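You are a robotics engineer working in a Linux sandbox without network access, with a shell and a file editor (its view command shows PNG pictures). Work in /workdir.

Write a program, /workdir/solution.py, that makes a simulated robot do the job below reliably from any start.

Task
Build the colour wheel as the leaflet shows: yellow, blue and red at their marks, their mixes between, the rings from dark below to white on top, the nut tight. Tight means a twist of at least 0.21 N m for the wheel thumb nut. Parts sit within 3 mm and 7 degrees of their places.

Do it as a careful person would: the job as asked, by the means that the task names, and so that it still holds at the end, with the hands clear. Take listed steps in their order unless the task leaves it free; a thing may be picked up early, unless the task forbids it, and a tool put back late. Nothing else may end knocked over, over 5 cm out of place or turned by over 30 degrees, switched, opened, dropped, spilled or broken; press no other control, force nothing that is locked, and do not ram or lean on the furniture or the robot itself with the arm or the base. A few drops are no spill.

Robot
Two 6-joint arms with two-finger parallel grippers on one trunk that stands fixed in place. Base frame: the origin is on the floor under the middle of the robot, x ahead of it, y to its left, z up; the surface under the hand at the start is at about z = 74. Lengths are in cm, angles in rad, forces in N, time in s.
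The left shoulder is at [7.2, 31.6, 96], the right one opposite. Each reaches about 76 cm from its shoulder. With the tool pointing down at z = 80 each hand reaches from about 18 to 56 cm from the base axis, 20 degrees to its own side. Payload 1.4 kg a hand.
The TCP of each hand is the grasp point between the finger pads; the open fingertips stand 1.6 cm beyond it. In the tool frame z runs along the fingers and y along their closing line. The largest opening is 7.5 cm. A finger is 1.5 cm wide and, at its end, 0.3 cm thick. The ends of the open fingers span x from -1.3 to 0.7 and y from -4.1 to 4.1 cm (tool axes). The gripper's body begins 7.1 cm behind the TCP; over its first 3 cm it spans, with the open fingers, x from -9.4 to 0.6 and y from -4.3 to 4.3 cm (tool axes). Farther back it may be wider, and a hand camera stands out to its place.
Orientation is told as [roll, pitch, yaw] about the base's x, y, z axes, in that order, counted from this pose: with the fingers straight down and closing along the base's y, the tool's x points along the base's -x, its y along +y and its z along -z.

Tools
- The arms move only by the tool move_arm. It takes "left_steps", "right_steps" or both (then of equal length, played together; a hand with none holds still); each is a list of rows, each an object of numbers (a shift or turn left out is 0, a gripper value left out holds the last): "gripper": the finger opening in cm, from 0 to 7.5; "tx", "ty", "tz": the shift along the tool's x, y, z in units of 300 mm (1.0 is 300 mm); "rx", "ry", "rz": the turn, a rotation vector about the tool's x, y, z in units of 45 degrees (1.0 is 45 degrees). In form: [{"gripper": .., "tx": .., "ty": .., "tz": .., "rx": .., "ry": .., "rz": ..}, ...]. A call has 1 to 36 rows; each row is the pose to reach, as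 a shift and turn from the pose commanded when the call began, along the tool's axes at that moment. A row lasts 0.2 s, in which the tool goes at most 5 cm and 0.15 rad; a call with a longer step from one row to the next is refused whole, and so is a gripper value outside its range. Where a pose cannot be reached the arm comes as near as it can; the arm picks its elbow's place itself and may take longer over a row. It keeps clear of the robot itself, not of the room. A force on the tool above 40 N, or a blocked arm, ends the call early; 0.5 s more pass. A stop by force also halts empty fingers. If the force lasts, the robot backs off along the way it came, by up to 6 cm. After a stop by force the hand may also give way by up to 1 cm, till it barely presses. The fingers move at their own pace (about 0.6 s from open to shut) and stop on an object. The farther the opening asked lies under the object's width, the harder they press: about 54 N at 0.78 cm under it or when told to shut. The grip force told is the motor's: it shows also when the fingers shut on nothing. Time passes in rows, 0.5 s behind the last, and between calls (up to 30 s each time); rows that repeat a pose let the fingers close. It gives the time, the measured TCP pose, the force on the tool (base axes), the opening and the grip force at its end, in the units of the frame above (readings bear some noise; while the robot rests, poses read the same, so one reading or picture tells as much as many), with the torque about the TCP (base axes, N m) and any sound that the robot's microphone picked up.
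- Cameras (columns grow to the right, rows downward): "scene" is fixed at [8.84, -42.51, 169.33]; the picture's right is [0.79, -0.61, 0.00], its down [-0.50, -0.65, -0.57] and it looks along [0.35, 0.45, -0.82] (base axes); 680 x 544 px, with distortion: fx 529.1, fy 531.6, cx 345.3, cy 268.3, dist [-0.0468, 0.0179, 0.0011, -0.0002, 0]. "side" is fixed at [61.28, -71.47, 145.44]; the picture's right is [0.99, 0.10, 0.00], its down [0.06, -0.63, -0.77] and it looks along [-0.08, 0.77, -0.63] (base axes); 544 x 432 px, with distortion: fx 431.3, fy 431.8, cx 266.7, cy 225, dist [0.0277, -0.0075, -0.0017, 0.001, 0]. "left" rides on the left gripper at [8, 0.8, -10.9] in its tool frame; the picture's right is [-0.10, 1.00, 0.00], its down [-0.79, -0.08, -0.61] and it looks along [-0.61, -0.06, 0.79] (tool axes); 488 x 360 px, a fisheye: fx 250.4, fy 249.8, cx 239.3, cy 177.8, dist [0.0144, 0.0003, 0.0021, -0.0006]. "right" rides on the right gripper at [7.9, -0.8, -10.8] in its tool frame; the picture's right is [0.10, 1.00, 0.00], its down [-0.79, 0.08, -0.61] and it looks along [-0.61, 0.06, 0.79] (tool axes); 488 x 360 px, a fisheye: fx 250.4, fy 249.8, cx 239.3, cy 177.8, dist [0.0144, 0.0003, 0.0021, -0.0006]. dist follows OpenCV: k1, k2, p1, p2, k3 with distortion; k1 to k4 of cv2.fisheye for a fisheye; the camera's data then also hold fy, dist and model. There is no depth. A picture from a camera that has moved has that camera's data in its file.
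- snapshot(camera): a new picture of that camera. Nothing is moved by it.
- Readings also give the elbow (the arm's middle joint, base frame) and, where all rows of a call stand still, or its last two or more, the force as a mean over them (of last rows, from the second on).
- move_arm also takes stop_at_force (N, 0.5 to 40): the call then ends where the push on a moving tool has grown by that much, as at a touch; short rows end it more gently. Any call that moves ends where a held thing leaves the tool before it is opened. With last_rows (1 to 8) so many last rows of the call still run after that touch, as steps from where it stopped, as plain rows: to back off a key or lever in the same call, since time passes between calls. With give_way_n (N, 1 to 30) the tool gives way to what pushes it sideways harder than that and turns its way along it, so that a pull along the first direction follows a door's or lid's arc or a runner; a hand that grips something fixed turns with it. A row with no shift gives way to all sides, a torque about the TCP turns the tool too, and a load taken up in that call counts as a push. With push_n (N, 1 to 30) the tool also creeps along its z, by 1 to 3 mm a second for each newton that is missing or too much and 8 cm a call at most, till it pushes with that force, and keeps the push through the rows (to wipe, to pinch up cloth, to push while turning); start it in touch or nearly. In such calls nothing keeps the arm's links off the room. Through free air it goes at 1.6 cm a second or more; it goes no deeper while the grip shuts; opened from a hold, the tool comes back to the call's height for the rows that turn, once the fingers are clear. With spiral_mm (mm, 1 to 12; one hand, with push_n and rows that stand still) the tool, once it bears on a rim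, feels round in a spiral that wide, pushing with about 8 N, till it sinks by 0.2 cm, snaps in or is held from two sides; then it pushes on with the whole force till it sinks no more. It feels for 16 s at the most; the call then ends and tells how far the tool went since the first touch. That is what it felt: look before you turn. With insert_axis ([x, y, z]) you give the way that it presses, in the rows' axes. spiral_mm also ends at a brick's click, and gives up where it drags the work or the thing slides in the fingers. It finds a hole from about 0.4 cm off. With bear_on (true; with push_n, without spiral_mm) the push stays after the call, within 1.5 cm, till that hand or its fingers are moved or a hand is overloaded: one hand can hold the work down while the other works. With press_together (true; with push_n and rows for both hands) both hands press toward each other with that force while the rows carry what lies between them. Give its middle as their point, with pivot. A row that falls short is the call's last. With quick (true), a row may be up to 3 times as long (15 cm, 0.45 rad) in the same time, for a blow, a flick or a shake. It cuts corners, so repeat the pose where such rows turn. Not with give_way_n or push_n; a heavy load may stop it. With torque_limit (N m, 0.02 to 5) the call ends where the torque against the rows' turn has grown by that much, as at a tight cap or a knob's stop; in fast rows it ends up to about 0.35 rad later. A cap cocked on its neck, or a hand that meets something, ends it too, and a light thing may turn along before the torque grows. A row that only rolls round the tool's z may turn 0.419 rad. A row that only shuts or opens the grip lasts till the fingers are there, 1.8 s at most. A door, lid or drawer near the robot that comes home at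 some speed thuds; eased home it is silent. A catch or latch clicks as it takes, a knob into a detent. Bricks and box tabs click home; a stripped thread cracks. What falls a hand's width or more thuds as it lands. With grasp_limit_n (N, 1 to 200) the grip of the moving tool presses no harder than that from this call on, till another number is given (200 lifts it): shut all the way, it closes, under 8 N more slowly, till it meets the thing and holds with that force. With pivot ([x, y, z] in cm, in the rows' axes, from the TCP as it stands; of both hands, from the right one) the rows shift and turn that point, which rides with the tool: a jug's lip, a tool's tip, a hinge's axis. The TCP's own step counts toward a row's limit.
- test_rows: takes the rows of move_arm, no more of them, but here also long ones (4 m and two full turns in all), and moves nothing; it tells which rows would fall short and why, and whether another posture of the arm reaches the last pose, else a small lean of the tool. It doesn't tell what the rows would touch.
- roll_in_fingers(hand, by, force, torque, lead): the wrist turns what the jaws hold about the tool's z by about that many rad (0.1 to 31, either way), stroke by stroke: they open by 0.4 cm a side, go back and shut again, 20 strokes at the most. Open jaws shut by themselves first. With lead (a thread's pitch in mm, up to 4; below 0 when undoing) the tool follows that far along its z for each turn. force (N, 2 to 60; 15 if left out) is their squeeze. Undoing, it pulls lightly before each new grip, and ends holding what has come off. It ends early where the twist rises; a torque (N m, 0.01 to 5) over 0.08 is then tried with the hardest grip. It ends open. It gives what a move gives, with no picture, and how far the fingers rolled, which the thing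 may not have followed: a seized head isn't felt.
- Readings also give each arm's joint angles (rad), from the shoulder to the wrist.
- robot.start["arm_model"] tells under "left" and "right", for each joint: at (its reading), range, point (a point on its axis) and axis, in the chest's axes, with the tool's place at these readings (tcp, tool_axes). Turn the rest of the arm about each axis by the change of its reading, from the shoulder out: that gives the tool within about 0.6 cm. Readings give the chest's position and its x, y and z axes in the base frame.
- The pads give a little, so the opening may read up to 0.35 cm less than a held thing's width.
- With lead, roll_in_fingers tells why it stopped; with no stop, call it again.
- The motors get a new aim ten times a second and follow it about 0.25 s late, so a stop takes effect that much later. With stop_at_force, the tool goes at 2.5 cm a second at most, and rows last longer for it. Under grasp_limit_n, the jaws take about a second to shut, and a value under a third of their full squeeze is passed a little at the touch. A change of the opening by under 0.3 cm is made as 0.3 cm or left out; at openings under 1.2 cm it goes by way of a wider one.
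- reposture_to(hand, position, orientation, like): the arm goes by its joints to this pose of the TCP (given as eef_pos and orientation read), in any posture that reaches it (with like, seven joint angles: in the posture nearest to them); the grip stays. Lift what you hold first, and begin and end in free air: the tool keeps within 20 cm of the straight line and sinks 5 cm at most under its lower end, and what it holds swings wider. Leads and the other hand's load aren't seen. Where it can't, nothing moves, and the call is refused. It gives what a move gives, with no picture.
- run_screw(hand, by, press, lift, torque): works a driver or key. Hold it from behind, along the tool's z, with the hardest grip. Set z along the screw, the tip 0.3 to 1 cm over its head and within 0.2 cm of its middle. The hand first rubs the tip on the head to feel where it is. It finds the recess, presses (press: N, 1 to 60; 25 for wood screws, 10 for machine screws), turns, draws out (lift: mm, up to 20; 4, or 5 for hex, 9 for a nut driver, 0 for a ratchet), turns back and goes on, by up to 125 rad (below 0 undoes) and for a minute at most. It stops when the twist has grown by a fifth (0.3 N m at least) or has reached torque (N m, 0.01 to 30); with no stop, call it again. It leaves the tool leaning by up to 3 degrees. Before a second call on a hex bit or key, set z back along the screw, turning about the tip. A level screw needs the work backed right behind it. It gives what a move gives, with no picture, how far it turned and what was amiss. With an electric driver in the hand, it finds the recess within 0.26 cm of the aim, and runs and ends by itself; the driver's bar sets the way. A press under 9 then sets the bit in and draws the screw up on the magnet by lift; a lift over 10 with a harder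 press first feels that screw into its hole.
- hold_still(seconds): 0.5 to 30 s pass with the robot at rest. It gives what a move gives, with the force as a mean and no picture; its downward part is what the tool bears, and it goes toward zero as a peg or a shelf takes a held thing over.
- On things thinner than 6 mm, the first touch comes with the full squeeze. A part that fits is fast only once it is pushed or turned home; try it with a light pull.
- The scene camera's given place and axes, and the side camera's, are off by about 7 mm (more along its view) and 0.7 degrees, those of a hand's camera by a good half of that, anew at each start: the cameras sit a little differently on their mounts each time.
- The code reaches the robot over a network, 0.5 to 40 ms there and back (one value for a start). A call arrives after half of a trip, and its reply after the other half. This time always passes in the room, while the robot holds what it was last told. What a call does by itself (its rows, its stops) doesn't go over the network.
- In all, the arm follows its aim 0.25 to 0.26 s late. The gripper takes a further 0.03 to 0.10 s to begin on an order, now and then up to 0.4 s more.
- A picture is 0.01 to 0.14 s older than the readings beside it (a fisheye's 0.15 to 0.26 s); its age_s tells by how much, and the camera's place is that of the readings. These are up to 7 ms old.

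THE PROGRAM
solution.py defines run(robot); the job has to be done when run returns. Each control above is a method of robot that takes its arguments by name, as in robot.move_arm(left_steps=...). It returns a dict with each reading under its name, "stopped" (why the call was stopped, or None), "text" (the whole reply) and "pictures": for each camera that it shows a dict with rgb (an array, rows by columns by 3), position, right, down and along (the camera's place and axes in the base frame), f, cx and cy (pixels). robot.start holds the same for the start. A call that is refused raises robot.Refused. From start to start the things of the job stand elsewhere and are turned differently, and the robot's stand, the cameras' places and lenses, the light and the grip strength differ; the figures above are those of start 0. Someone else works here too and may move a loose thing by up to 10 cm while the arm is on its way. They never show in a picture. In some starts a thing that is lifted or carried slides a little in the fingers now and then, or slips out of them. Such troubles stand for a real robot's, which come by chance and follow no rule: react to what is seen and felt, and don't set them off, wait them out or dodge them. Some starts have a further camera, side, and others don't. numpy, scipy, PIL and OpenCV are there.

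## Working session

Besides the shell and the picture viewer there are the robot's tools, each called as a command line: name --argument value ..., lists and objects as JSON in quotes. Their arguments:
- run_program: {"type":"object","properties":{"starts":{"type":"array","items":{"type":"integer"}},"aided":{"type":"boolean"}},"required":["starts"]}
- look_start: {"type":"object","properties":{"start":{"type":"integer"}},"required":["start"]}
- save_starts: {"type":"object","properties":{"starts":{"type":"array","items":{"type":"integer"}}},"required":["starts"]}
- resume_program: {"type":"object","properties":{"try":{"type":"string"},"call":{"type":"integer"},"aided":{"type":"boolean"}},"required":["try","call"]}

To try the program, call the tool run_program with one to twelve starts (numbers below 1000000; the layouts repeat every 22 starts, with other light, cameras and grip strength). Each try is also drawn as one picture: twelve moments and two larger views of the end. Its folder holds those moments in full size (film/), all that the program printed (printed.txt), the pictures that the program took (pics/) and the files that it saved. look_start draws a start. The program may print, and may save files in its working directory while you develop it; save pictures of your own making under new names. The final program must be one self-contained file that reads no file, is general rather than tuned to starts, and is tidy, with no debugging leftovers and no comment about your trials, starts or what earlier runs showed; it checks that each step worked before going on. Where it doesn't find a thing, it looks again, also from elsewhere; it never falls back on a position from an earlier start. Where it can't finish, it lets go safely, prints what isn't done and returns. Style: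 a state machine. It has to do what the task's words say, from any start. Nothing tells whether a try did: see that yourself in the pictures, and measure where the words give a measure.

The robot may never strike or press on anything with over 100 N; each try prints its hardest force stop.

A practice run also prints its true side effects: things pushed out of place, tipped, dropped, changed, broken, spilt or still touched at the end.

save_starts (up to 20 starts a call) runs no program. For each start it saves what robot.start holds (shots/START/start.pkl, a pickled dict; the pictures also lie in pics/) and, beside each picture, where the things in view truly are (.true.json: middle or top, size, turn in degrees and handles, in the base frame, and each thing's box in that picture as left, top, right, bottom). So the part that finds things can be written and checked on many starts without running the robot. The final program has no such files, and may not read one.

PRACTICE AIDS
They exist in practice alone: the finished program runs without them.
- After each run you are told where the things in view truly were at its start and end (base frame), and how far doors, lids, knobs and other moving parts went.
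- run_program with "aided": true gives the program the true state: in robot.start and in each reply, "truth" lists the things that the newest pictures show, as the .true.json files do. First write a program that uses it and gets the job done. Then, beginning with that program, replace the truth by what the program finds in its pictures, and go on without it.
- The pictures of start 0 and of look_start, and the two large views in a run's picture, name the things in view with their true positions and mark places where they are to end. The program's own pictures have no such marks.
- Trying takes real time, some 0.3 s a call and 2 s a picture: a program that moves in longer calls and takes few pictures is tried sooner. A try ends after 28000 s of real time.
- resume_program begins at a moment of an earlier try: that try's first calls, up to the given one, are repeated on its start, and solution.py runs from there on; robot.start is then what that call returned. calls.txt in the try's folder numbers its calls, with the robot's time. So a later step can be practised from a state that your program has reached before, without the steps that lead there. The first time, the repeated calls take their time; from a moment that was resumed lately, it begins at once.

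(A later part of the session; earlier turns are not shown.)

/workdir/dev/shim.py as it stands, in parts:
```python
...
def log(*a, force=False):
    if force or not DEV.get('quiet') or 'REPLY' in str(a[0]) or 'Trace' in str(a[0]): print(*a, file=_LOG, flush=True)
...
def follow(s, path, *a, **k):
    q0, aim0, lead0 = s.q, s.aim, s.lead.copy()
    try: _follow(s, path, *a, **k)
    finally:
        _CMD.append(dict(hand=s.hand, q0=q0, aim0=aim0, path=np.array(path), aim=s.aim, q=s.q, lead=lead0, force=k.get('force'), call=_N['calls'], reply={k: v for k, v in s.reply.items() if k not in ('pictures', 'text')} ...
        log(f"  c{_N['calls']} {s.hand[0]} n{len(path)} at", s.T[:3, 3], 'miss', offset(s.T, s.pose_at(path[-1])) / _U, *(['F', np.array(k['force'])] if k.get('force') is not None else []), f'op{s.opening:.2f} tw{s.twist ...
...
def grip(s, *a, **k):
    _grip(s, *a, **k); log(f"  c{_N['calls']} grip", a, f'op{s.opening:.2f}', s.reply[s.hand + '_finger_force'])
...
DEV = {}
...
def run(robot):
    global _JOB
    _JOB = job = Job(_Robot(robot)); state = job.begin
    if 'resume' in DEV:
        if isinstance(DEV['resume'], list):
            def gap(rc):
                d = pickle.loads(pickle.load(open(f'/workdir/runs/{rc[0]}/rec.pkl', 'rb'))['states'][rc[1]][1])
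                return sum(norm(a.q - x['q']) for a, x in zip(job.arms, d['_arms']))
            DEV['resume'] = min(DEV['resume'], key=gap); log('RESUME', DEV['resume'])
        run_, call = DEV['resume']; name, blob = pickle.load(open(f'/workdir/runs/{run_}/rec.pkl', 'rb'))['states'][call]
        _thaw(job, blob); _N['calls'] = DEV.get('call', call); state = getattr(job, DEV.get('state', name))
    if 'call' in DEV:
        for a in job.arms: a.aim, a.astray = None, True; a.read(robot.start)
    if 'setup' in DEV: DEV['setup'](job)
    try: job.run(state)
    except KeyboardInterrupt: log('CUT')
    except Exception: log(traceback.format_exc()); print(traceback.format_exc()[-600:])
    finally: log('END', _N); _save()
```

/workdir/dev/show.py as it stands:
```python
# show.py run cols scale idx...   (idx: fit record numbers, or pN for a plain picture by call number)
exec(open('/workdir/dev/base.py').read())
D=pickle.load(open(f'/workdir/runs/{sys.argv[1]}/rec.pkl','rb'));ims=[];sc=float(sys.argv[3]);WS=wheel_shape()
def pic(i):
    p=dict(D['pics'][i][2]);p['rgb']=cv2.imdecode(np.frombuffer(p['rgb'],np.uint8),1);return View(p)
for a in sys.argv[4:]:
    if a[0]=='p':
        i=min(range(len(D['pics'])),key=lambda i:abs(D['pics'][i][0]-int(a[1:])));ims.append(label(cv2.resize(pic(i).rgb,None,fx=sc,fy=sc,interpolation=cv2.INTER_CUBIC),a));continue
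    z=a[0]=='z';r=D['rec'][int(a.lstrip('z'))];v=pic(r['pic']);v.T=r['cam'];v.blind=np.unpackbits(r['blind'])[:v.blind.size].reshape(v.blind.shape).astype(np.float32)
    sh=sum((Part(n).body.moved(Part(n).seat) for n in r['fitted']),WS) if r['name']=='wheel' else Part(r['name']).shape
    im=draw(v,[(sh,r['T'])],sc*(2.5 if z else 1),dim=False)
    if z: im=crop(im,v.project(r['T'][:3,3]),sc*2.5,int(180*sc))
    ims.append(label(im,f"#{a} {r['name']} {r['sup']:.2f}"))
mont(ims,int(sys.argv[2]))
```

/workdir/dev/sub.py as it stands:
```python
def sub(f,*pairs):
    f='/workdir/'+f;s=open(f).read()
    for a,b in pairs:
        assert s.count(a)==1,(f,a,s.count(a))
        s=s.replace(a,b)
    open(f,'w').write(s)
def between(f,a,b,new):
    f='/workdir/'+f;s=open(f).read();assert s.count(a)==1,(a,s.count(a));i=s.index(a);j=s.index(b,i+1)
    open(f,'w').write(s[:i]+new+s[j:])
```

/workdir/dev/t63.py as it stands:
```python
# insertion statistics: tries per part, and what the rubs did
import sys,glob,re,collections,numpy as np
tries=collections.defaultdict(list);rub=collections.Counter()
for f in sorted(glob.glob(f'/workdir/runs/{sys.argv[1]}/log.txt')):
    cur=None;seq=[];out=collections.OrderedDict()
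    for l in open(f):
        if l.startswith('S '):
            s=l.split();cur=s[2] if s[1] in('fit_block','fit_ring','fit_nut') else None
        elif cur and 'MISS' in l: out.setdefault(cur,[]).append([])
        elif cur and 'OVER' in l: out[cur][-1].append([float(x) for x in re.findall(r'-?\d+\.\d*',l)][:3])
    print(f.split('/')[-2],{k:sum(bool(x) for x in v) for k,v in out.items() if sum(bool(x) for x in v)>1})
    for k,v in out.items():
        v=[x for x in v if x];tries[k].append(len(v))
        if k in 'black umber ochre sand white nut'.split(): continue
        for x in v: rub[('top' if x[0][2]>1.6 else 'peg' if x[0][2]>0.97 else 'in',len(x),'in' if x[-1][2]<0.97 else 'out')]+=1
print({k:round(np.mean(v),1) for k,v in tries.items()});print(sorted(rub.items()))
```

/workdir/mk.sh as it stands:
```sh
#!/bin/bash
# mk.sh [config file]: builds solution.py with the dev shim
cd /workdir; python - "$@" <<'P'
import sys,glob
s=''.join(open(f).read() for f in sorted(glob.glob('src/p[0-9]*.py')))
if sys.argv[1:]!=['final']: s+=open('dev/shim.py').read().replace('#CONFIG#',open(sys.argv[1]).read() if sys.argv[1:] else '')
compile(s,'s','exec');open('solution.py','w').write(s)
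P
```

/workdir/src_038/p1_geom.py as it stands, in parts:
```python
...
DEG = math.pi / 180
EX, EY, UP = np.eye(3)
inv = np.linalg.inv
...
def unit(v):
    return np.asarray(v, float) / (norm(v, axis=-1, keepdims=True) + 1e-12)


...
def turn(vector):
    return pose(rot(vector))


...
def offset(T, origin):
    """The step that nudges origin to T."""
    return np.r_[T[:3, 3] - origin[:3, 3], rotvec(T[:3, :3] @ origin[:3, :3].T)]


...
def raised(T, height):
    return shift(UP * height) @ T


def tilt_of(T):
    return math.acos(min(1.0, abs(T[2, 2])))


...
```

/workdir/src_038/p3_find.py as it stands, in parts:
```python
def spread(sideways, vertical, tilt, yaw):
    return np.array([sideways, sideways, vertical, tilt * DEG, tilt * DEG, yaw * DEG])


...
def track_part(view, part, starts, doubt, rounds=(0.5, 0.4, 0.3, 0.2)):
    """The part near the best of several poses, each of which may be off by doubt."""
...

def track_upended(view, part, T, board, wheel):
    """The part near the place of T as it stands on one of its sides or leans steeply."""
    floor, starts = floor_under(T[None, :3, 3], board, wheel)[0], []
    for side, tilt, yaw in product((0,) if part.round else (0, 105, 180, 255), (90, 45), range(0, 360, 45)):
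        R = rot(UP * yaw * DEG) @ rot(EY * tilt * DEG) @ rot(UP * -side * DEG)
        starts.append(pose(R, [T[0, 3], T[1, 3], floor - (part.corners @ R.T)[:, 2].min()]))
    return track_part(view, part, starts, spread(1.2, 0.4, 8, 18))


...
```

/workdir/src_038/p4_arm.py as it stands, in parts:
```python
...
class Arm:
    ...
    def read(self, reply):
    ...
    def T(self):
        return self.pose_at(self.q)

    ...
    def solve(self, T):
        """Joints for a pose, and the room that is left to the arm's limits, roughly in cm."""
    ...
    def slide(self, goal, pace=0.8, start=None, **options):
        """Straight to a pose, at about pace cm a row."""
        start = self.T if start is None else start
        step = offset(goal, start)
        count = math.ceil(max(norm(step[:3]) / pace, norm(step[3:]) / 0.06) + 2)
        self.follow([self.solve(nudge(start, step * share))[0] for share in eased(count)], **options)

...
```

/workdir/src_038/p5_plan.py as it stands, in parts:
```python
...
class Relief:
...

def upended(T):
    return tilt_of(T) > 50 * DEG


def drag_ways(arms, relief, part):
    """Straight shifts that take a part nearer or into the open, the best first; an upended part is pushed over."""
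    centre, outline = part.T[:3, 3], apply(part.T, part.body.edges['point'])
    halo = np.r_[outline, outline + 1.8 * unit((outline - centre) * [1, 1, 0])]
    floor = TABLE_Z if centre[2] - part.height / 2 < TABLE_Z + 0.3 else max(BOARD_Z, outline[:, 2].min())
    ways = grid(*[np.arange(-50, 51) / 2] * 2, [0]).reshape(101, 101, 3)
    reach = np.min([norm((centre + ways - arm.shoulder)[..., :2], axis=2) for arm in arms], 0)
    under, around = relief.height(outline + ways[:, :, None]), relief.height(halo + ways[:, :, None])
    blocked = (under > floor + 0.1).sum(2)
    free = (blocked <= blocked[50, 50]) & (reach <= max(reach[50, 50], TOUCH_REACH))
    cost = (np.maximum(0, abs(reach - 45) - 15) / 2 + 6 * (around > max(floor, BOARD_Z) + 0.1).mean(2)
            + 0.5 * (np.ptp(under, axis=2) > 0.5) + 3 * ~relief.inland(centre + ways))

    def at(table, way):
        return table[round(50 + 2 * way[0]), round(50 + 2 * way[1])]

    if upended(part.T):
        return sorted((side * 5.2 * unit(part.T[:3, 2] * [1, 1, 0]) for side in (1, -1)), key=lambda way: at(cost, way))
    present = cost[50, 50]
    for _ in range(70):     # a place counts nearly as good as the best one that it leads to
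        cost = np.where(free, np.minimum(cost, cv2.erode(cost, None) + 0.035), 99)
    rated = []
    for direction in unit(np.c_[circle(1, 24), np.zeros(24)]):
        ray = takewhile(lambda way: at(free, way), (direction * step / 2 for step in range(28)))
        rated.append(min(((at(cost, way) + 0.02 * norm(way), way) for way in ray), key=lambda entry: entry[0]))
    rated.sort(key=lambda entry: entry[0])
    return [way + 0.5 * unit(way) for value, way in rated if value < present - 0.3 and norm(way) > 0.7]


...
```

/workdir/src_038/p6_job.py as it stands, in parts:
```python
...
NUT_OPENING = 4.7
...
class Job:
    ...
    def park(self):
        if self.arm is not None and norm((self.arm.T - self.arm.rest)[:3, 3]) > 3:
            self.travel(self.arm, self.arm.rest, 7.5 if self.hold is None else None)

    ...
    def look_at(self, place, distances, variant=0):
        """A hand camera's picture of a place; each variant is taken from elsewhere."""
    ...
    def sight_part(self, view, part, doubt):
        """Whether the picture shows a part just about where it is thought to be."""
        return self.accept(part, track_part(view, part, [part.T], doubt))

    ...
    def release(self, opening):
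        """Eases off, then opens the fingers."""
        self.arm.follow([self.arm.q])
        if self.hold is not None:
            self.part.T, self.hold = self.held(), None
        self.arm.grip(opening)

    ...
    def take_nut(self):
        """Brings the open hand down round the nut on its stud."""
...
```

View /workdir/v/ends.png

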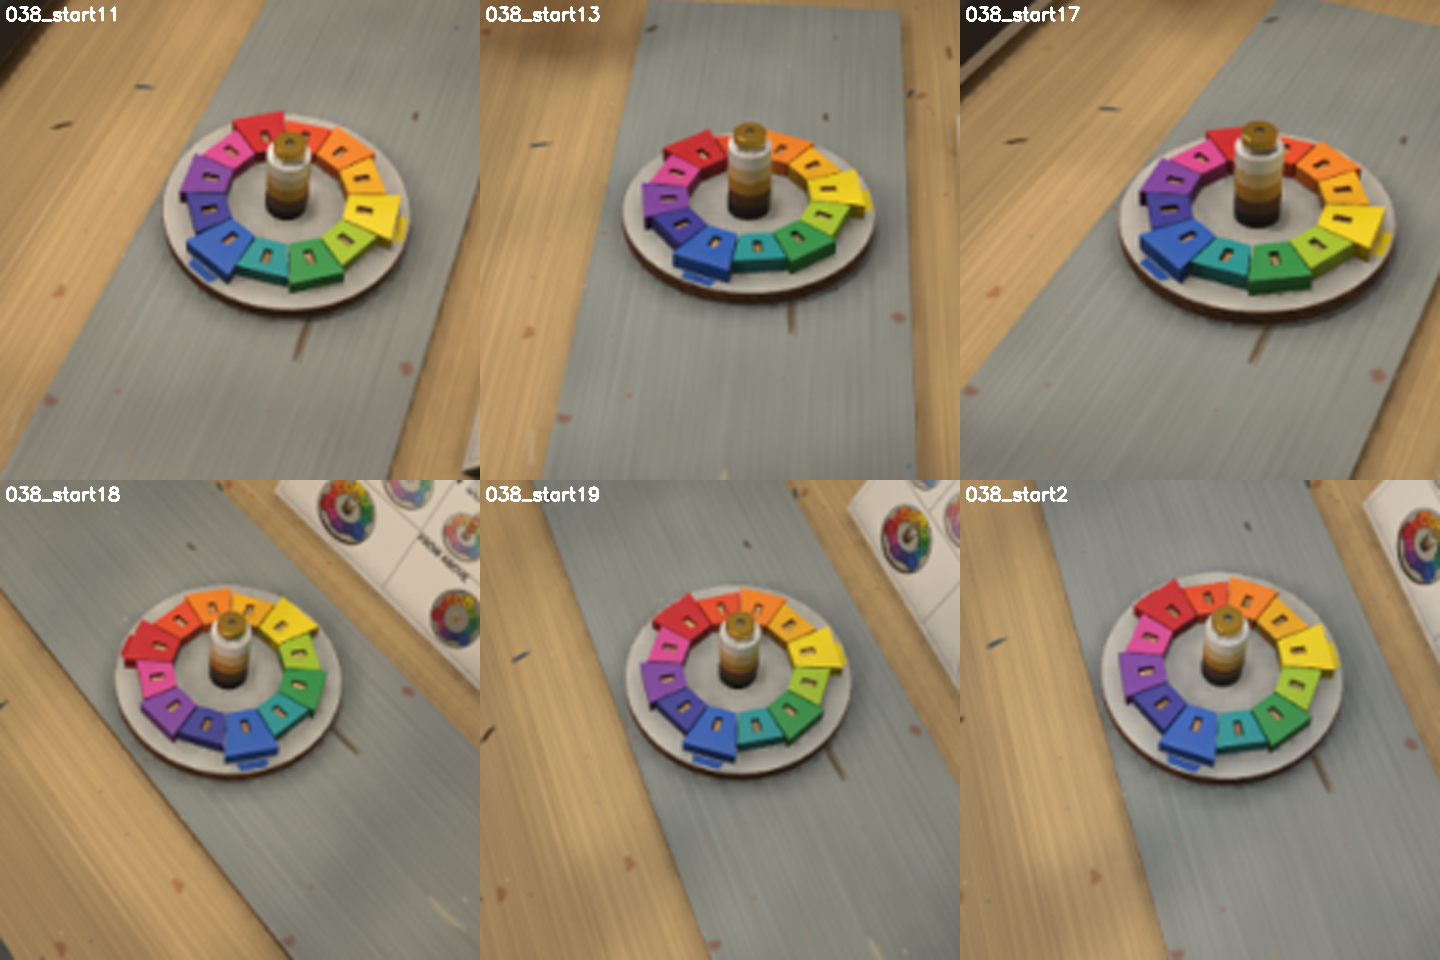

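```bash
cd /workdir && grep -n "^S " runs/038_start13/log.txt | grep -n indigo | head -40; a=$(grep -n "^S inspect indigo" runs/038_start13/log.txt | head -1 | cut -d: -f1); sed -n "$a,+75p" runs/038_start13/log.txt | cut -c1-200
```

```text
73:345:S inspect indigo c240 t619 a1 
74:350:S decide indigo c243 t631 a1 
75:351:S pick indigo c243 t631 a1 right cost2.3 lean25 finalTrue op4.8 directTrue at[ 50.2  -27.59  75.5 ] tilt18
76:359:S choose indigo c250 t647 a1 
77:360:S inspect indigo c250 t647 a2 
78:367:S decide indigo c252 t650 a2 
79:368:S drag indigo c252 t650 a2 
80:375:S choose indigo c257 t670 a2 
81:376:S inspect indigo c257 t670 a3 
82:380:S decide indigo c259 t673 a3 
83:381:S pick indigo c259 t673 a3 right cost2.2 lean0 finalTrue op5.7 directTrue at[ 50.76 -29.85  74.9 ] tilt0
84:388:S carry indigo c265 t685 a3 
85:389:S fit_block indigo c265 t685 a3 
86:403:S check indigo c274 t712 a3 
87:406:S choose indigo c275 t712 a3 
S inspect indigo c240 t619 a1 
  c241 l n24 at [ 27.84  43.82 100.17] miss [-0.16 -0.18  0.17 -0.07  0.01 -0.26] op7.50 tw0.02
  c242 r n17 at [ 49.16 -27.84  87.7 ] miss [-0.08  0.   -0.15  0.1   0.01 -0.03] op7.47 tw-0.02
   #95 ochre 0.91/45 [-0.05 -0.01 -0.04 -0.27  0.21 -5.22] tilt0
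   #96 indigo 0.89/71 [-0.32  0.21 -0.05  0.22 -1.03  0.35] tilt18
S decide indigo c243 t631 a1 
S pick indigo c243 t631 a1 right cost2.3 lean25 finalTrue op4.8 directTrue at[ 50.2  -27.59  75.5 ] tilt18
  c244 r n10 at [ 49.77 -28.24  80.38] miss [-0.09 -0.21 -0.18 -0.86  0.21 -0.25] op4.77 tw0.02
   #97 indigo 0.82/56 [0.05 0.05 0.07 0.76 0.36 0.59] 
  c246 r n11 at [ 49.76 -28.06  76.68] miss [-0.16 -0.07 -0.15 -0.37  0.32 -0.36] op4.77 tw-0.01
  c247 grip (0, 200) op1.74 51.2
  c248 r n1 at [ 49.87 -28.06  76.66] miss [ 0.05  0.01  0.02  0.05 -0.08 -0.12] op1.74 tw0.01
  c249 grip (np.float64(4.8),) op4.84 0.1
  c250 r n7 at [ 49.83 -28.03  80.45] miss [-0.    0.08 -0.25 -0.06  0.1  -0.08] op4.84 tw0.06
S choose indigo c250 t647 a1 
S inspect indigo c250 t647 a2 
  c251 r n10 at [ 49.04 -27.69  87.49] miss [-0.04 -0.   -0.33  0.17  0.28  0.03] op7.50 tw0.04
   #98 ochre 0.95/47 [ 0.21  0.07  0.04 -0.03 -0.01 -3.03] tilt0
   #99 indigo 0.28/17 [ 1.88 -0.16  0.04 -0.97  1.32 -2.53] tilt18
   #100 indigo 0.29/17 [ 1.92 -0.14 -0.02 -0.99  1.31 -2.37] tilt18
   #101 indigo 0.28/16 [ 1.38 -0.31  0.8   1.79  4.21 -1.85] 
   #102 indigo 0.89/35 [  1.18   0.8    0.66  63.36  62.55 -34.24] tilt85
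S decide indigo c252 t650 a2 
S drag indigo c252 t650 a2 
   DRAG [ 51.54 -26.84  76.37] tilt85 plan None ('right', 'lean15', 'roll0', 'room7.5', array([ 0.56, -5.17, -0.  ]))
  c253 r n9 at [ 51.65 -24.08  82.49] miss [-0.02  0.03 -0.07 -0.27  0.31 -0.03] op0.00 tw0.01
   #103 indigo 0.50/28 [-0.46 -0.17 -0.29 -5.73  0.82 -2.71] 
  c255 r n12 at [ 51.48 -24.03  78.32] miss [ 0.1   0.04  0.14  0.25 -0.12  0.2 ] op0.00 tw0.01
  c256 r n15 at [ 52.25 -29.19  78.53] miss [ 0.22  0.01  0.2   0.21 -0.36  0.24] op0.00 tw-0.05
  c257 r n9 at [ 52.06 -29.2   83.18] miss [-0.19 -0.01 -0.35 -0.16  0.7  -0.03] op0.00 tw-0.04
S choose indigo c257 t670 a2 
S inspect indigo c257 t670 a3 
  c258 r n5 at [ 50.05 -29.54  88.22] miss [-0.03  0.04 -0.17  0.16  0.1  -0.07] op7.50 tw-0.01
   #104 ochre 0.91/46 [-0.12  0.06 -0.03 -0.09  0.06 -7.09] tilt0
   #105 indigo 0.93/62 [ -0.6   -0.25  -1.15 -56.71  86.95 -91.9 ] tilt0
S decide indigo c259 t673 a3 
S pick indigo c259 t673 a3 right cost2.2 lean0 finalTrue op5.7 directTrue at[ 50.76 -29.85  74.9 ] tilt0
  c260 r n9 at [ 50.76 -29.7   79.96] miss [-0.01  0.14  0.14  0.26  0.08  0.01] op5.70 tw0.03
   #106 indigo 0.85/57 [-0.11  0.02 -0.07 -0.06  0.08  0.1 ] 
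  c262 r n11 at [ 50.71 -29.67  76.1 ] miss [ 0.05  0.16  0.15 -0.08 -0.37  0.11] op5.70 tw0.01
  c263 grip (0, 200) op3.80 50.9
  c264 r n6 at [ 50.5  -29.6   78.52] miss [-0.18  0.06 -0.49  0.14  0.97 -0.  ] op3.80 tw0.04
   #107 indigo 0.91/48 [-0.07  0.02 -0.13  0.07 -0.5  -0.35] 
S carry indigo c265 t685 a3 
S fit_block indigo c265 t685 a3 
  c266 r n29 at [35.27 13.13 82.76] miss [-0.21 -0.22 -0.88 -0.82  0.71 -0.02] op3.80 tw0.02
  c267 r n11 at [35.39 13.46 81.15] miss [-0.09  0.11  0.01 -0.    0.01  0.15] op3.80 tw0.00
   #108 indigo 0.80/43 [-0.    0.   -0.01 -0.1   0.39  0.03] 
   #109 wheel 0.79/312 [-0.06 -0.07 -0.05 -0.24 -0.05  0.29] 
   MISS [-0.07 -0.19  2.27 -0.63  0.16 -0.16]
  c269 r n11 at [35.45 13.27 80.08] miss [-0.07  0.11  0.36  0.17 -0.11  0.09] op3.80 tw0.05
   OVER [-0.02  0.01  1.2  -0.09  0.2  -0.07]
  c270 r n4 at [35.47 13.19 79.11] miss [-0.04  0.03 -0.62 -0.03  0.03 -0.27] F [-0.  -0.  -2.5] op3.80 tw0.01
   OVER [-0.    0.09  0.22  0.01 -0.03 -0.42]
  c271 r n4 at [35.47 13.18 78.87] miss [ 0.   -0.01  0.19  0.03  0.09 -0.03] F [-0. -0. -2.] op3.80 tw-0.03
  c272 r n1 at [35.49 13.2  78.92] miss [ 0.02  0.02  0.04  0.04 -0.03  0.  ] op3.80 tw-0.03
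  c273 grip (4.5,) op4.50 0.1
  c274 r n7 at [35.46 12.93 81.94] miss [ 0.08 -0.34 -0.58 -0.62  0.53 -0.37] op4.50 tw-0.01
S check indigo c274 t712 a3 
   #110 indigo 0.76/49 [ 0.04 -0.08 -0.06  0.84  0.74 -0.32] 
   #111 wheel 0.72/339 [ 0.16 -0.16 -0.1  -0.4  -0.01 -0.24] 
S choose indigo c275 t712 a3 
S inspect teal c275 t712 a1 
  c276 r n26 at [49.99 -3.52 87.88] miss [-0.06 -0.13 -0.49 -0.43  0.4  -0.08] op7.50 tw-0.03
   #112 black 1.00/48 [-0.41  0.1  -0.09  0.04  0.1   0.89] tilt0
   #113 nut 0.85/45 [-0.09 -0.27  0.17 -0.11  0.25  0.97] tilt0
   #114 teal 0.99/75 [-0.   -0.01 -0.03  0.06 -0.18 -1.02] tilt0
S decide teal c277 t718 a1 
S pick teal c277 t718 a1 right cost1.6 lean30 finalTrue op5.7 directTrue at[51.16 -2.76 76.1 ] tilt0
  c278 r n13 at [51.26 -3.27 81.41] miss [ 0.16 -0.11  0.17  0.07 -0.24 -0.32] op5.70 tw-0.01
   #115 teal 0.97/66 [ 0.07 -0.07 -0.12  0.56 -0.83 -0.36] 
  c280 r n11 at [51.29 -3.14 77.68] miss [ 0.13  0.08  0.36  0.44 -0.5   0.18] op5.70 tw0.03
  c281 r n12 at [51.22 -3.29 77.28] miss [ 0.18  0.02  0.32  0.3  -0.4  -0.11] op5.70 tw0.01
  c282 grip (0, 200) op3.82 51.2
  c283 r n6 at [50.95 -3.44 79.48] miss [-0.25 -0.11 -0.69 -0.42  0.62 -0.02] op3.82 tw-0.02
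   #116 teal 0.93/45 [-0.15  0.01 -0.15 -0.12  0.36 -0.67] 
```

```bash
cd /workdir && python dev/show.py 038_start13 2 1.4 96 97 102 103 && a=$(grep -n "^S inspect vermilion" runs/030_start10/log.txt | head -1 | cut -d: -f1); sed -n "$a,+90p" runs/030_start10/log.txt | cut -c1-180 | grep -E "^S|DRAG|vermilion|grip"
```

```text
S inspect vermilion c415 t1126 a1 
   #148 vermilion 0.96/65 [-0.26  0.07 -0.19 -0.23 -0.24 -3.34] tilt15
S decide vermilion c418 t1136 a1 
S drag vermilion c418 t1136 a1 
   DRAG [69.39 47.66 75.41] tilt15 plan 10.3 ('left', 'lean46', 'roll-2', 'room2.3', array([-6.28,  1.68,  0.  ]))
   #149 vermilion 0.95/67 [ 0.1   0.09  0.1  -1.05  0.54  0.28] 
S choose vermilion c424 t1158 a1 
S inspect vermilion c424 t1158 a2 
   #150 vermilion 0.27/18 [  -1.09    1.48   -0.58   -9.19  -23.3  -172.25] tilt0
   #151 vermilion 0.26/18 [  -1.02    1.57   -0.59   -9.12  -23.29 -172.13] tilt0
   #152 vermilion 0.24/17 [  -1.39    1.03    0.02  -24.19  -42.57 -166.65] 
   #153 vermilion 1.00/44 [ -2.45   1.41   0.52 -42.91 -75.36  16.79] tilt89
S decide vermilion c426 t1164 a2 
S drag vermilion c426 t1164 a2 
   DRAG [67.04 49.17 75.98] tilt89 plan None ('left', 'lean40', 'roll35', 'room1.3', array([-4.26,  2.98, -0.  ]))
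   #154 vermilion 0.97/60 [-0.08  0.09  0.02  0.13 -0.1   0.78] 
S choose vermilion c432 t1191 a2 
S inspect vermilion c432 t1191 a3 
   #155 vermilion 0.97/68 [  -1.13    1.33   -1.05 -100.14   74.86  123.54] tilt0
S decide vermilion c434 t1196 a3 
S pick vermilion c434 t1196 a3 left cost2.3 lean40 finalTrue op5.7 directTrue at[63.69 52.08 74.9 ] tilt0
   #156 vermilion 0.95/66 [-0.27  0.    0.    1.11 -0.26 -0.04] 
  c439 grip (0, 200) op3.80 56.8
   #157 vermilion 0.93/42 [-0.19  0.01  0.01 -0.04 -0.24  0.18] 
S carry vermilion c441 t1213 a3 
S fit_block vermilion c441 t1213 a3 
   #158 vermilion 0.84/41 [ 0.   -0.04 -0.02 -0.01  0.38  0.15] 
  c448 grip (4.5,) op4.49 0.0
S check vermilion c449 t1236 a3 
   #160 vermilion 0.59/47 [-0.1  -0.05 -0.07 -0.63 -1.33 -0.1 ] 
S choose vermilion c450 t1236 a3 
S inspect magenta c450 t1236 a1 
S decide magenta c453 t1247 a1 
S pick magenta c453 t1247 a1 right cost4.8 lean30 finalTrue op5.7 directFalse at[ 64.07 -25.87  76.1 ] tilt0
  c458 grip (0, 200) op3.80 56.6
S carry magenta c460 t1263 a1 
S set_down magenta c460 t1263 a1 
  c466 grip (5.3,) op5.31 0.2
S choose magenta c467 t1283 a1 
S inspect magenta c467 t1283 a2 
S decide magenta c469 t1288 a2 
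S pick magenta c469 t1288 a2 left cost0.6 lean10 finalTrue op5.7 directTrue at[24.98  3.81 74.9 ] tilt0
```

View /workdir/v/a.png

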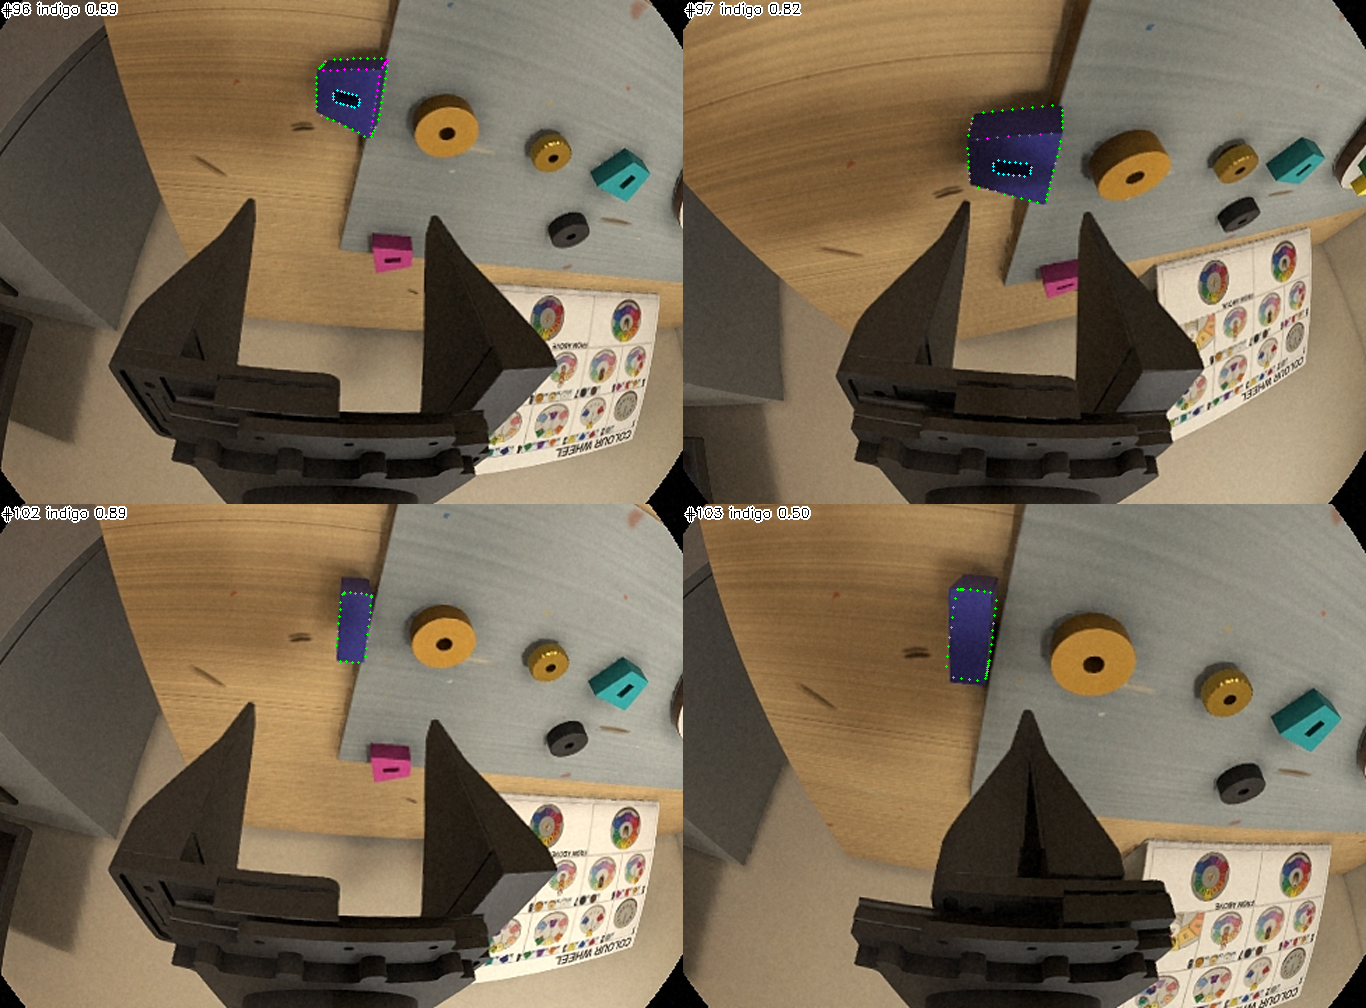

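```bash
cd /workdir && python dev/t63.py '038_*' 2>&1 | cut -c1-220; grep -h "REPLY\|REFUSED" runs/038_*/log.txt | cut -c1-150 | sort | uniq -c | sort -rn | head; for r in runs/038_*; do echo $r; grep -B12 -m1 "^S recover nut" $r/log.txt | grep -o "tw[-0-9.]*" | tr '\n' ' '; echo; done
```

```text
038_start11 {'teal': 6}
038_start13 {'blue': 2}
038_start17 {'lime': 8, 'amber': 2}
038_start18 {'lime': 2, 'nut': 2}
038_start19 {'amber': 2}
038_start2 {'teal': 2, 'lime': 2, 'vermilion': 2, 'magenta': 2}
{'red': np.float64(1.0), 'blue': np.float64(1.2), 'yellow': np.float64(1.0), 'orange': np.float64(1.0), 'violet': np.float64(1.0), 'green': np.float64(1.0), 'indigo': np.float64(1.0), 'teal': np.float64(2.0), 'lime': np.
[(('in', 1, 'in'), 47), (('in', 2, 'in'), 1), (('peg', 2, 'in'), 14), (('peg', 3, 'in'), 5), (('peg', 4, 'in'), 1), (('peg', 4, 'out'), 6), (('top', 3, 'in'), 2), (('top', 4, 'in'), 2), (('top', 4, 'out'), 14)]
runs/038_start11
tw0.09 tw0.20 tw0.23 tw0.27 tw0.42 tw0.41 tw0.52 tw0.54 tw0.11 
runs/038_start13
tw-0.04 tw0.10 tw0.18 tw0.29 tw0.31 tw0.40 tw0.42 tw0.06 
runs/038_start17
tw0.01 tw0.20 tw0.35 tw0.51 tw0.49 tw0.16 
runs/038_start18
tw-0.01 tw0.14 tw0.33 tw0.37 tw0.53 tw0.53 tw0.13 
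runs/038_start19
tw-0.03 tw0.08 tw0.12 tw0.25 tw0.35 tw0.44 tw0.48 tw0.06 
runs/038_start2
tw0.16 tw0.25 tw0.29 tw0.42 tw0.39 tw0.43 tw0.49 tw0.06 
```

```bash
cd /workdir && a=$(grep -n "^S inspect lime" runs/038_start17/log.txt | head -1 | cut -d: -f1); sed -n "$a,+230p" runs/038_start17/log.txt | cut -c1-170 | grep -E "^S|DRAG|lime|grip|MISS|OVER" | head -130
```

```text
S inspect lime c284 t756 a1 
   #112 lime 0.97/64 [-0.03  0.34 -0.13  0.14  0.11 -0.04] tilt0
S decide lime c286 t762 a1 
S pick lime c286 t762 a1 right cost5.8 lean0 finalFalse op6.9 directFalse at[ 44.02 -34.27  74.9 ] tilt0
   #113 lime 0.93/69 [-0.18  0.02  0.01 -0.06  0.37  0.11] 
  c290 grip (0, 15) op5.02 14.0
   #114 lime 0.92/60 [-0.07 -0.   -0.18 -0.1  -0.77  0.05] 
S carry lime c292 t779 a1 
S set_down lime c292 t779 a1 
   #115 lime 0.82/54 [-0.03  0.02  0.06  0.1  -1.1   0.15] 
   OVER [-0.75 -0.11  0.01 -0.11  1.13 -0.02]
  c297 grip (6.52,) op6.51 0.2
S choose lime c298 t796 a1 
S inspect lime c298 t796 a2 
   #116 lime 0.77/65 [ 0.07  0.03 -0.12 -0.41 -0.13 -0.2 ] tilt0
S decide lime c300 t799 a2 
S pick lime c300 t799 a2 left cost1.4 lean10 finalTrue op5.7 directTrue at[27.52 -4.46 74.9 ] tilt0
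   #117 lime 0.86/60 [-0.07  0.12  0.02  0.12 -0.17  0.3 ] 
  c305 grip (0, 200) op3.81 51.2
   #118 lime 0.81/42 [-0.08  0.02 -0.05 -0.06 -1.41  0.14] 
S carry lime c307 t820 a2 
S fit_block lime c307 t820 a2 
   #119 lime 0.82/42 [-0.06  0.    0.05 -0.25 -0.73  0.37] 
   MISS [-0.24 -0.13  1.69 -0.2   0.01  0.03]
   OVER [-0.15  0.24  1.59 -0.15  0.06  0.46]
   OVER [-0.03  0.22  1.54 -0.15  0.05  0.57]
   OVER [ 0.25  0.19  1.59 -0.16  1.17  0.43]
   OVER [ 0.06  0.25  1.64 -0.17 -1.53 -0.54]
   #121 lime 0.83/44 [ 0.04 -0.   -0.02  0.07  0.38 -0.13] 
   MISS [-0.05  0.01  2.06  0.12  0.32 -0.11]
   OVER [-0.19  0.25  1.63  0.53  0.57  0.92]
   OVER [-0.24  0.25  1.72  0.53  0.04  0.82]
   OVER [0.1  0.25 1.62 0.51 1.57 0.66]
   OVER [-0.04  0.2   1.64  0.55 -1.13 -0.15]
   #123 lime 0.86/47 [ 0.02 -0.   -0.02  0.03  0.29 -0.1 ] 
   MISS [ 0.21  0.18  2.74  0.55 -0.68  0.1 ]
   #125 lime 0.89/41 [-0.01  0.    0.01  0.06  0.28 -0.03] 
   MISS [-0.16 -0.12  1.95 -0.    0.55  0.16]
   OVER [ 0.09  0.33  1.7   0.28 -0.02  0.71]
   OVER [0.   0.4  1.53 0.28 0.12 0.61]
   OVER [0.33 0.37 1.72 0.14 1.3  0.34]
   OVER [ 0.11  0.41  1.71  0.2  -1.41 -0.32]
   #127 lime 0.88/42 [-0.01 -0.01  0.01 -0.02  0.55  0.25] 
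   MISS [ 0.06  0.14  2.05  0.7  -0.23 -0.18]
   OVER [ 0.29 -0.05  1.24  0.12  0.22 -0.24]
   OVER [ 0.33 -0.09  1.38  0.13 -0.31 -0.2 ]
   OVER [ 0.43 -0.17  1.22 -0.01  1.37 -0.19]
   OVER [ 0.29 -0.09  1.31 -0.08 -1.24 -0.03]
   #129 lime 0.87/42 [-0.04 -0.    0.04  0.08 -0.06  0.17] 
   MISS [-0.49 -0.13  1.45 -0.09  1.14 -0.37]
   #131 lime 0.86/40 [ 0.04  0.   -0.03  0.16  0.13 -0.11] 
   MISS [ 0.47 -0.11  3.    0.15 -0.92 -0.01]
   #133 lime 0.90/39 [ 0.01 -0.01 -0.03  0.13  0.46  0.02] 
   MISS [-0.07  0.13  2.29  0.59  0.35 -0.06]
   OVER [-0.23  0.44  1.75  0.31  0.06  0.89]
   OVER [-0.27  0.32  1.66  0.31  0.19  0.89]
   OVER [-0.18  0.32  1.75  0.28  1.63  0.9 ]
   OVER [-0.36  0.31  1.68  0.39 -0.96  0.15]
   #135 lime 0.88/39 [ 0.01 -0.01 -0.02  0.11  0.28 -0.03] 
   MISS [-0.04  0.13  2.26  0.15  0.12  0.35]
   OVER [ 0.19 -0.46  1.68  0.05 -0.33 -0.22]
   OVER [ 0.14 -0.5   1.6   0.05 -0.24 -0.05]
   OVER [ 0.27 -0.57  1.7  -0.09  1.43 -0.02]
   OVER [ 0.19 -0.42  1.76 -0.21 -1.83  0.24]
   #137 lime 0.89/42 [ 0.    0.01 -0.    0.09 -0.71 -0.11] 
   MISS [ 0.19 -0.15  2.32 -0.76 -0.27 -0.1 ]
   OVER [0.   0.38 1.7  0.03 0.16 0.32]
   OVER [-0.02  0.49  1.68  0.03  0.19  0.31]
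   OVER [ 0.09  0.54  1.72 -0.01  1.79  0.16]
   OVER [-0.06  0.64  1.76  0.08 -1.32 -0.4 ]
S regrasp lime c363 t978 a2 
S choose lime c363 t978 a2 
S carry lime c363 t978 a3 
S set_down lime c363 t978 a3 
   #139 lime 0.77/40 [-0.04  0.01  0.04  0.02 -1.33 -0.04] 
   OVER [-0.13  0.2   0.05  0.39 -0.26  0.17]
  c368 grip (5.3100000000000005,) op5.30 0.0
S choose lime c369 t993 a3 
S inspect lime c369 t993 a4 
   #140 lime 0.85/71 [-0.06  0.08 -0.1  -0.25 -0.    0.05] tilt0
S decide lime c372 t1006 a4 
S pick lime c372 t1006 a4 left cost1.9 lean5 finalTrue op5.7 directTrue at[27.92 -3.9  74.9 ] tilt0
   #141 lime 0.00/0 [-0.04  0.07 -0.03 -0.13 -0.08  0.01] 
S choose lime c375 t1018 a4 
S inspect lime c375 t1018 a5 
   #142 lime 0.00/0 [-0.04  0.01 -0.   -0.   -0.   44.8 ] tilt0
   #143 lime 0.80/62 [-5.01  4.87  0.05 -0.34  0.12  2.14] tilt0
   #144 lime 0.01/0 [-0.14 -0.1  -0.12 -0.41 -0.38 91.03] 
S decide lime c378 t1031 a5 
S drag lime c378 t1031 a5 
   DRAG [22.92  0.97 74.9 ] tilt0 plan 11.7 None
S pick lime c378 t1031 a5 right cost11.7 lean50 finalFalse op6.5 directFalse at[22.92  0.97 74.9 ] tilt0
   #145 lime 0.69/48 [-0.05 -0.09 -0.05 -0.51  0.55 -0.27] 
  c382 grip (0, 15) op3.88 13.6
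   #146 lime 0.53/11 [-0.15 -0.   -0.09  0.23 -0.01 -0.29] 
   #147 lime 0.59/12 [-0.1   0.   -0.2   0.34  0.87 -1.39] 
S carry lime c384 t1051 a5 
S set_down lime c384 t1051 a5 
   #148 lime 0.57/13 [ 0.04 -0.    0.02  0.    0.76 -0.08] 
   #149 lime 0.54/13 [ 0.31  0.03 -0.28  0.84  4.05  0.3 ] 
   OVER [-0.22 -0.08 -0.03 -5.28 -0.68  0.22]
  c389 grip (5.38,) op5.36 0.0
S choose lime c390 t1067 a5 
S inspect lime c390 t1067 a6 
   #150 lime 0.81/63 [ 0.12  0.1   0.01 -0.94  0.5  13.01] tilt1
S decide lime c393 t1078 a6 
S pick lime c393 t1078 a6 left cost1.4 lean5 finalTrue op5.7 directTrue at[24.93  0.06 74.9 ] tilt0
   #151 lime 0.85/63 [-0.05  0.06  0.07  0.08  0.39  0.89] 
  c398 grip (0, 200) op3.81 51.3
   #152 lime 0.75/39 [-0.03 -0.01  0.01 -0.01 -0.54  0.09] 
S carry lime c400 t1100 a6 
S fit_block lime c400 t1100 a6 
   #153 lime 0.96/49 [ 0.01  0.   -0.   -0.02  0.01  0.27] 
   MISS [-0.03 -0.22  1.95  0.3  -0.24 -0.27]
   OVER [ 0.02  0.04  0.86  0.13 -0.12 -0.2 ]
  c407 grip (4.51,) op4.50 0.1
S check lime c408 t1123 a6 
   #155 lime 0.72/46 [-0.    0.02  0.01  0.48 -0.56  0.19] 
S choose lime c409 t1123 a6 
S inspect amber c409 t1123 a1 
S decide amber c412 t1132 a1 
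S pick amber c412 t1132 a1 left cost1.1 lean25 finalTrue op5.7 directTrue at[48.91 56.58 75.65] tilt14
  c417 grip (0, 200) op3.81 51.3
```

```bash
cd /workdir && grep -n "Fit = \|def tilt_of" -A2 src/*.py | head; python - <<'P'
exec(open('/workdir/dev/sub.py').read())
sub('src/p3_find.py',
('''    """The part near the place of T as it stands on one of its sides or leans steeply."""
''','''    """The part near the place of T as it stands on one of its sides or leans steeply.

    Its two faces look alike: its top is taken to be the one that faces most nearly as the top did in T.
    """
'''),
('''    return track_part(view, part, starts, spread(1.2, 0.4, 8, 18))
''','''    fit = track_part(view, part, starts, spread(1.2, 0.4, 8, 18))
    return fit._replace(T=fit.T @ turn(EX * math.pi)) if upended(fit.T) and fit.T[:3, 2] @ T[:3, 2] < 0 else fit
'''),
('''def track_upended(''','''def upended(T):
    return tilt_of(T) > 50 * DEG


def track_upended('''))
sub('src/p5_plan.py',
('''def upended(T):
    return tilt_of(T) > 50 * DEG


''',''),
('''        return sorted((side * 5.2 * unit(part.T[:3, 2] * [1, 1, 0]) for side in (1, -1)), key=lambda way: at(cost, way))
''','''        back = -5.2 * unit(part.T[:3, 2] * [1, 1, 0])       # onto the face on which it lay before
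        return [back, -back] if at(cost, back) < at(cost, -back) + 5 else [-back, back]
'''))
P
cat > dev/c39.py <<'P'
DEV.update(resume=('038_start13',250), until='teal', max_states=40)
P
./mk.sh dev/c39.py; grep -n "" runs/038_start13/calls.txt | sed -n 248,253p
```

```text
src/p1_geom.py:88:def tilt_of(T):
src/p1_geom.py-89-    return math.acos(min(1.0, abs(T[2, 2])))
src/p1_geom.py-90-
--
src/p2_shapes.py:207:Fit = namedtuple('Fit', 'T support count')
src/p2_shapes.py-208-RANDOM = np.random.default_rng(0)
src/p2_shapes.py-209-
248:248 641.6 s move_arm
249:249 644.0 s move_arm
250:250 646.9 s move_arm
251:251 650.5 s move_arm
252:252 650.6 s snapshot
253:253 657.5 s move_arm
```

resume_program --try "038_start13" --call 250

```text
start 13: the program ran to its end; ended at 716 s after 28 calls; force stops 0; side effects: none; picture: runs/039_start13/film.png
truly, at the start (base frame, cm): wheel base middle [54.0, 16.0, 80.8], turned -90.0 degrees; yellow colour block middle [43.1, 52.8, 76.1], turned -168.0 degrees; lime colour block middle [36.4, -18.9, 75.4], turned -40.0 degrees; green colour block middle [52.1, 45.4, 76.1], turned 117.0 degrees; teal colour block middle [52.9, -4.0, 76.1], turned -99.0 degrees; blue colour block middle [34.7, 41.9, 74.9], turned -124.0 degrees; indigo colour block middle [51.7, -28.7, 75.5], turned 3.0 degrees; violet colour block middle [70.1, 43.6, 76.1], turned -51.0 degrees; magenta colour block middle [69.5, -21.6, 76.1], turned -164.0 degrees; red colour block middle [44.6, -3.8, 76.1], turned -74.0 degrees; vermilion colour block middle [69.2, 59.4, 76.0], turned 26.0 degrees; orange colour block middle [59.5, -16.6, 76.1], turned -80.0 degrees; amber colour block middle [43.1, 61.0, 75.6], turned 31.0 degrees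; black tone ring middle [62.0, -4.0, 76.0], turned -90.0 degrees; umber tone ring middle [53.0, 36.0, 76.0], turned -90.0 degrees; ochre tone ring middle [53.0, -22.0, 76.0], turned -90.0 degrees
truly, at the end (base frame, cm): wheel base middle [44.3, 16.0, 80.8], turned -91.0 degrees; yellow colour block middle [53.1, 15.9, 77.9], turned -90.0 degrees; lime colour block middle [36.3, -18.9, 75.4], turned -40.0 degrees; green colour block middle [48.4, 8.6, 77.9], turned -151.0 degrees; teal colour block middle [52.7, -4.0, 76.1], turned -99.0 degrees; blue colour block middle [39.7, 8.4, 77.9], turned 150.0 degrees; indigo colour block middle [37.2, 12.0, 77.9], turned 119.0 degrees; violet colour block middle [35.8, 16.1, 77.9], turned 89.0 degrees; magenta colour block middle [69.2, -21.6, 76.1], turned -164.0 degrees; red colour block middle [39.9, 23.7, 77.9], turned 30.0 degrees; vermilion colour block middle [68.9, 59.5, 76.0], turned 24.0 degrees; orange colour block middle [48.6, 23.3, 77.9], turned -30.0 degrees; amber colour block middle [43.0, 61.1, 75.6], turned 28.0 degrees; black tone ring middle [61.7, -4.0, 76.0], turned -90.0 degrees; umber tone ring middle [52.7, 36.0, 76.0], turned -90.0 degrees; ochre tone ring middle [52.8, -21.9, 76.0], turned -90.0 degrees
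```

```bash
cd /workdir && python - <<'P'
exec(open('/workdir/dev/sub.py').read())
sub('dev/shim.py',("    try: job.run(state)\n","    try:\n        job.run(state)\n        if 'post' in DEV: DEV['post'](job)\n"))
P
cat > dev/c40.py <<'P'
def _post(job):
    nut = job.parts[-1]
    if not nut.fitted: return
    log('POST'); job.part = nut; nut.T = job.wheel @ nut.seat; nut.fitted = False
    job.sight_part(job.look_at(nut.T[:3, 3], (17, 24)), nut, spread(0.4, 0.4, 3, 3))
    if job.take_nut().__name__ == 'run_nut':
        arm, hold = job.arm, job.nut_hold
        start = arm.T @ inv(hold); arm.grip(0); out = []
        for k in range(1, 14):
            arm.follow([arm.solve(start @ turn(-UP * k * 1.0 * DEG) @ hold)[0]], force=-UP, rest=1)
            out.append((round(-offset(arm.T @ inv(hold), start)[5] / DEG, 1), round(arm.twist - np.median(job.free_twists), 2)))
            if out[-1][1] > 0.36: break
        log('POSTTWIST', [tuple(map(float, o)) for o in out])
        job.release(NUT_OPENING); arm.slide(raised(arm.T, 4))
    nut.fitted = True; job.park()
DEV.update(post=_post)
P
./mk.sh dev/c40.py
```

```text
(no output)
```

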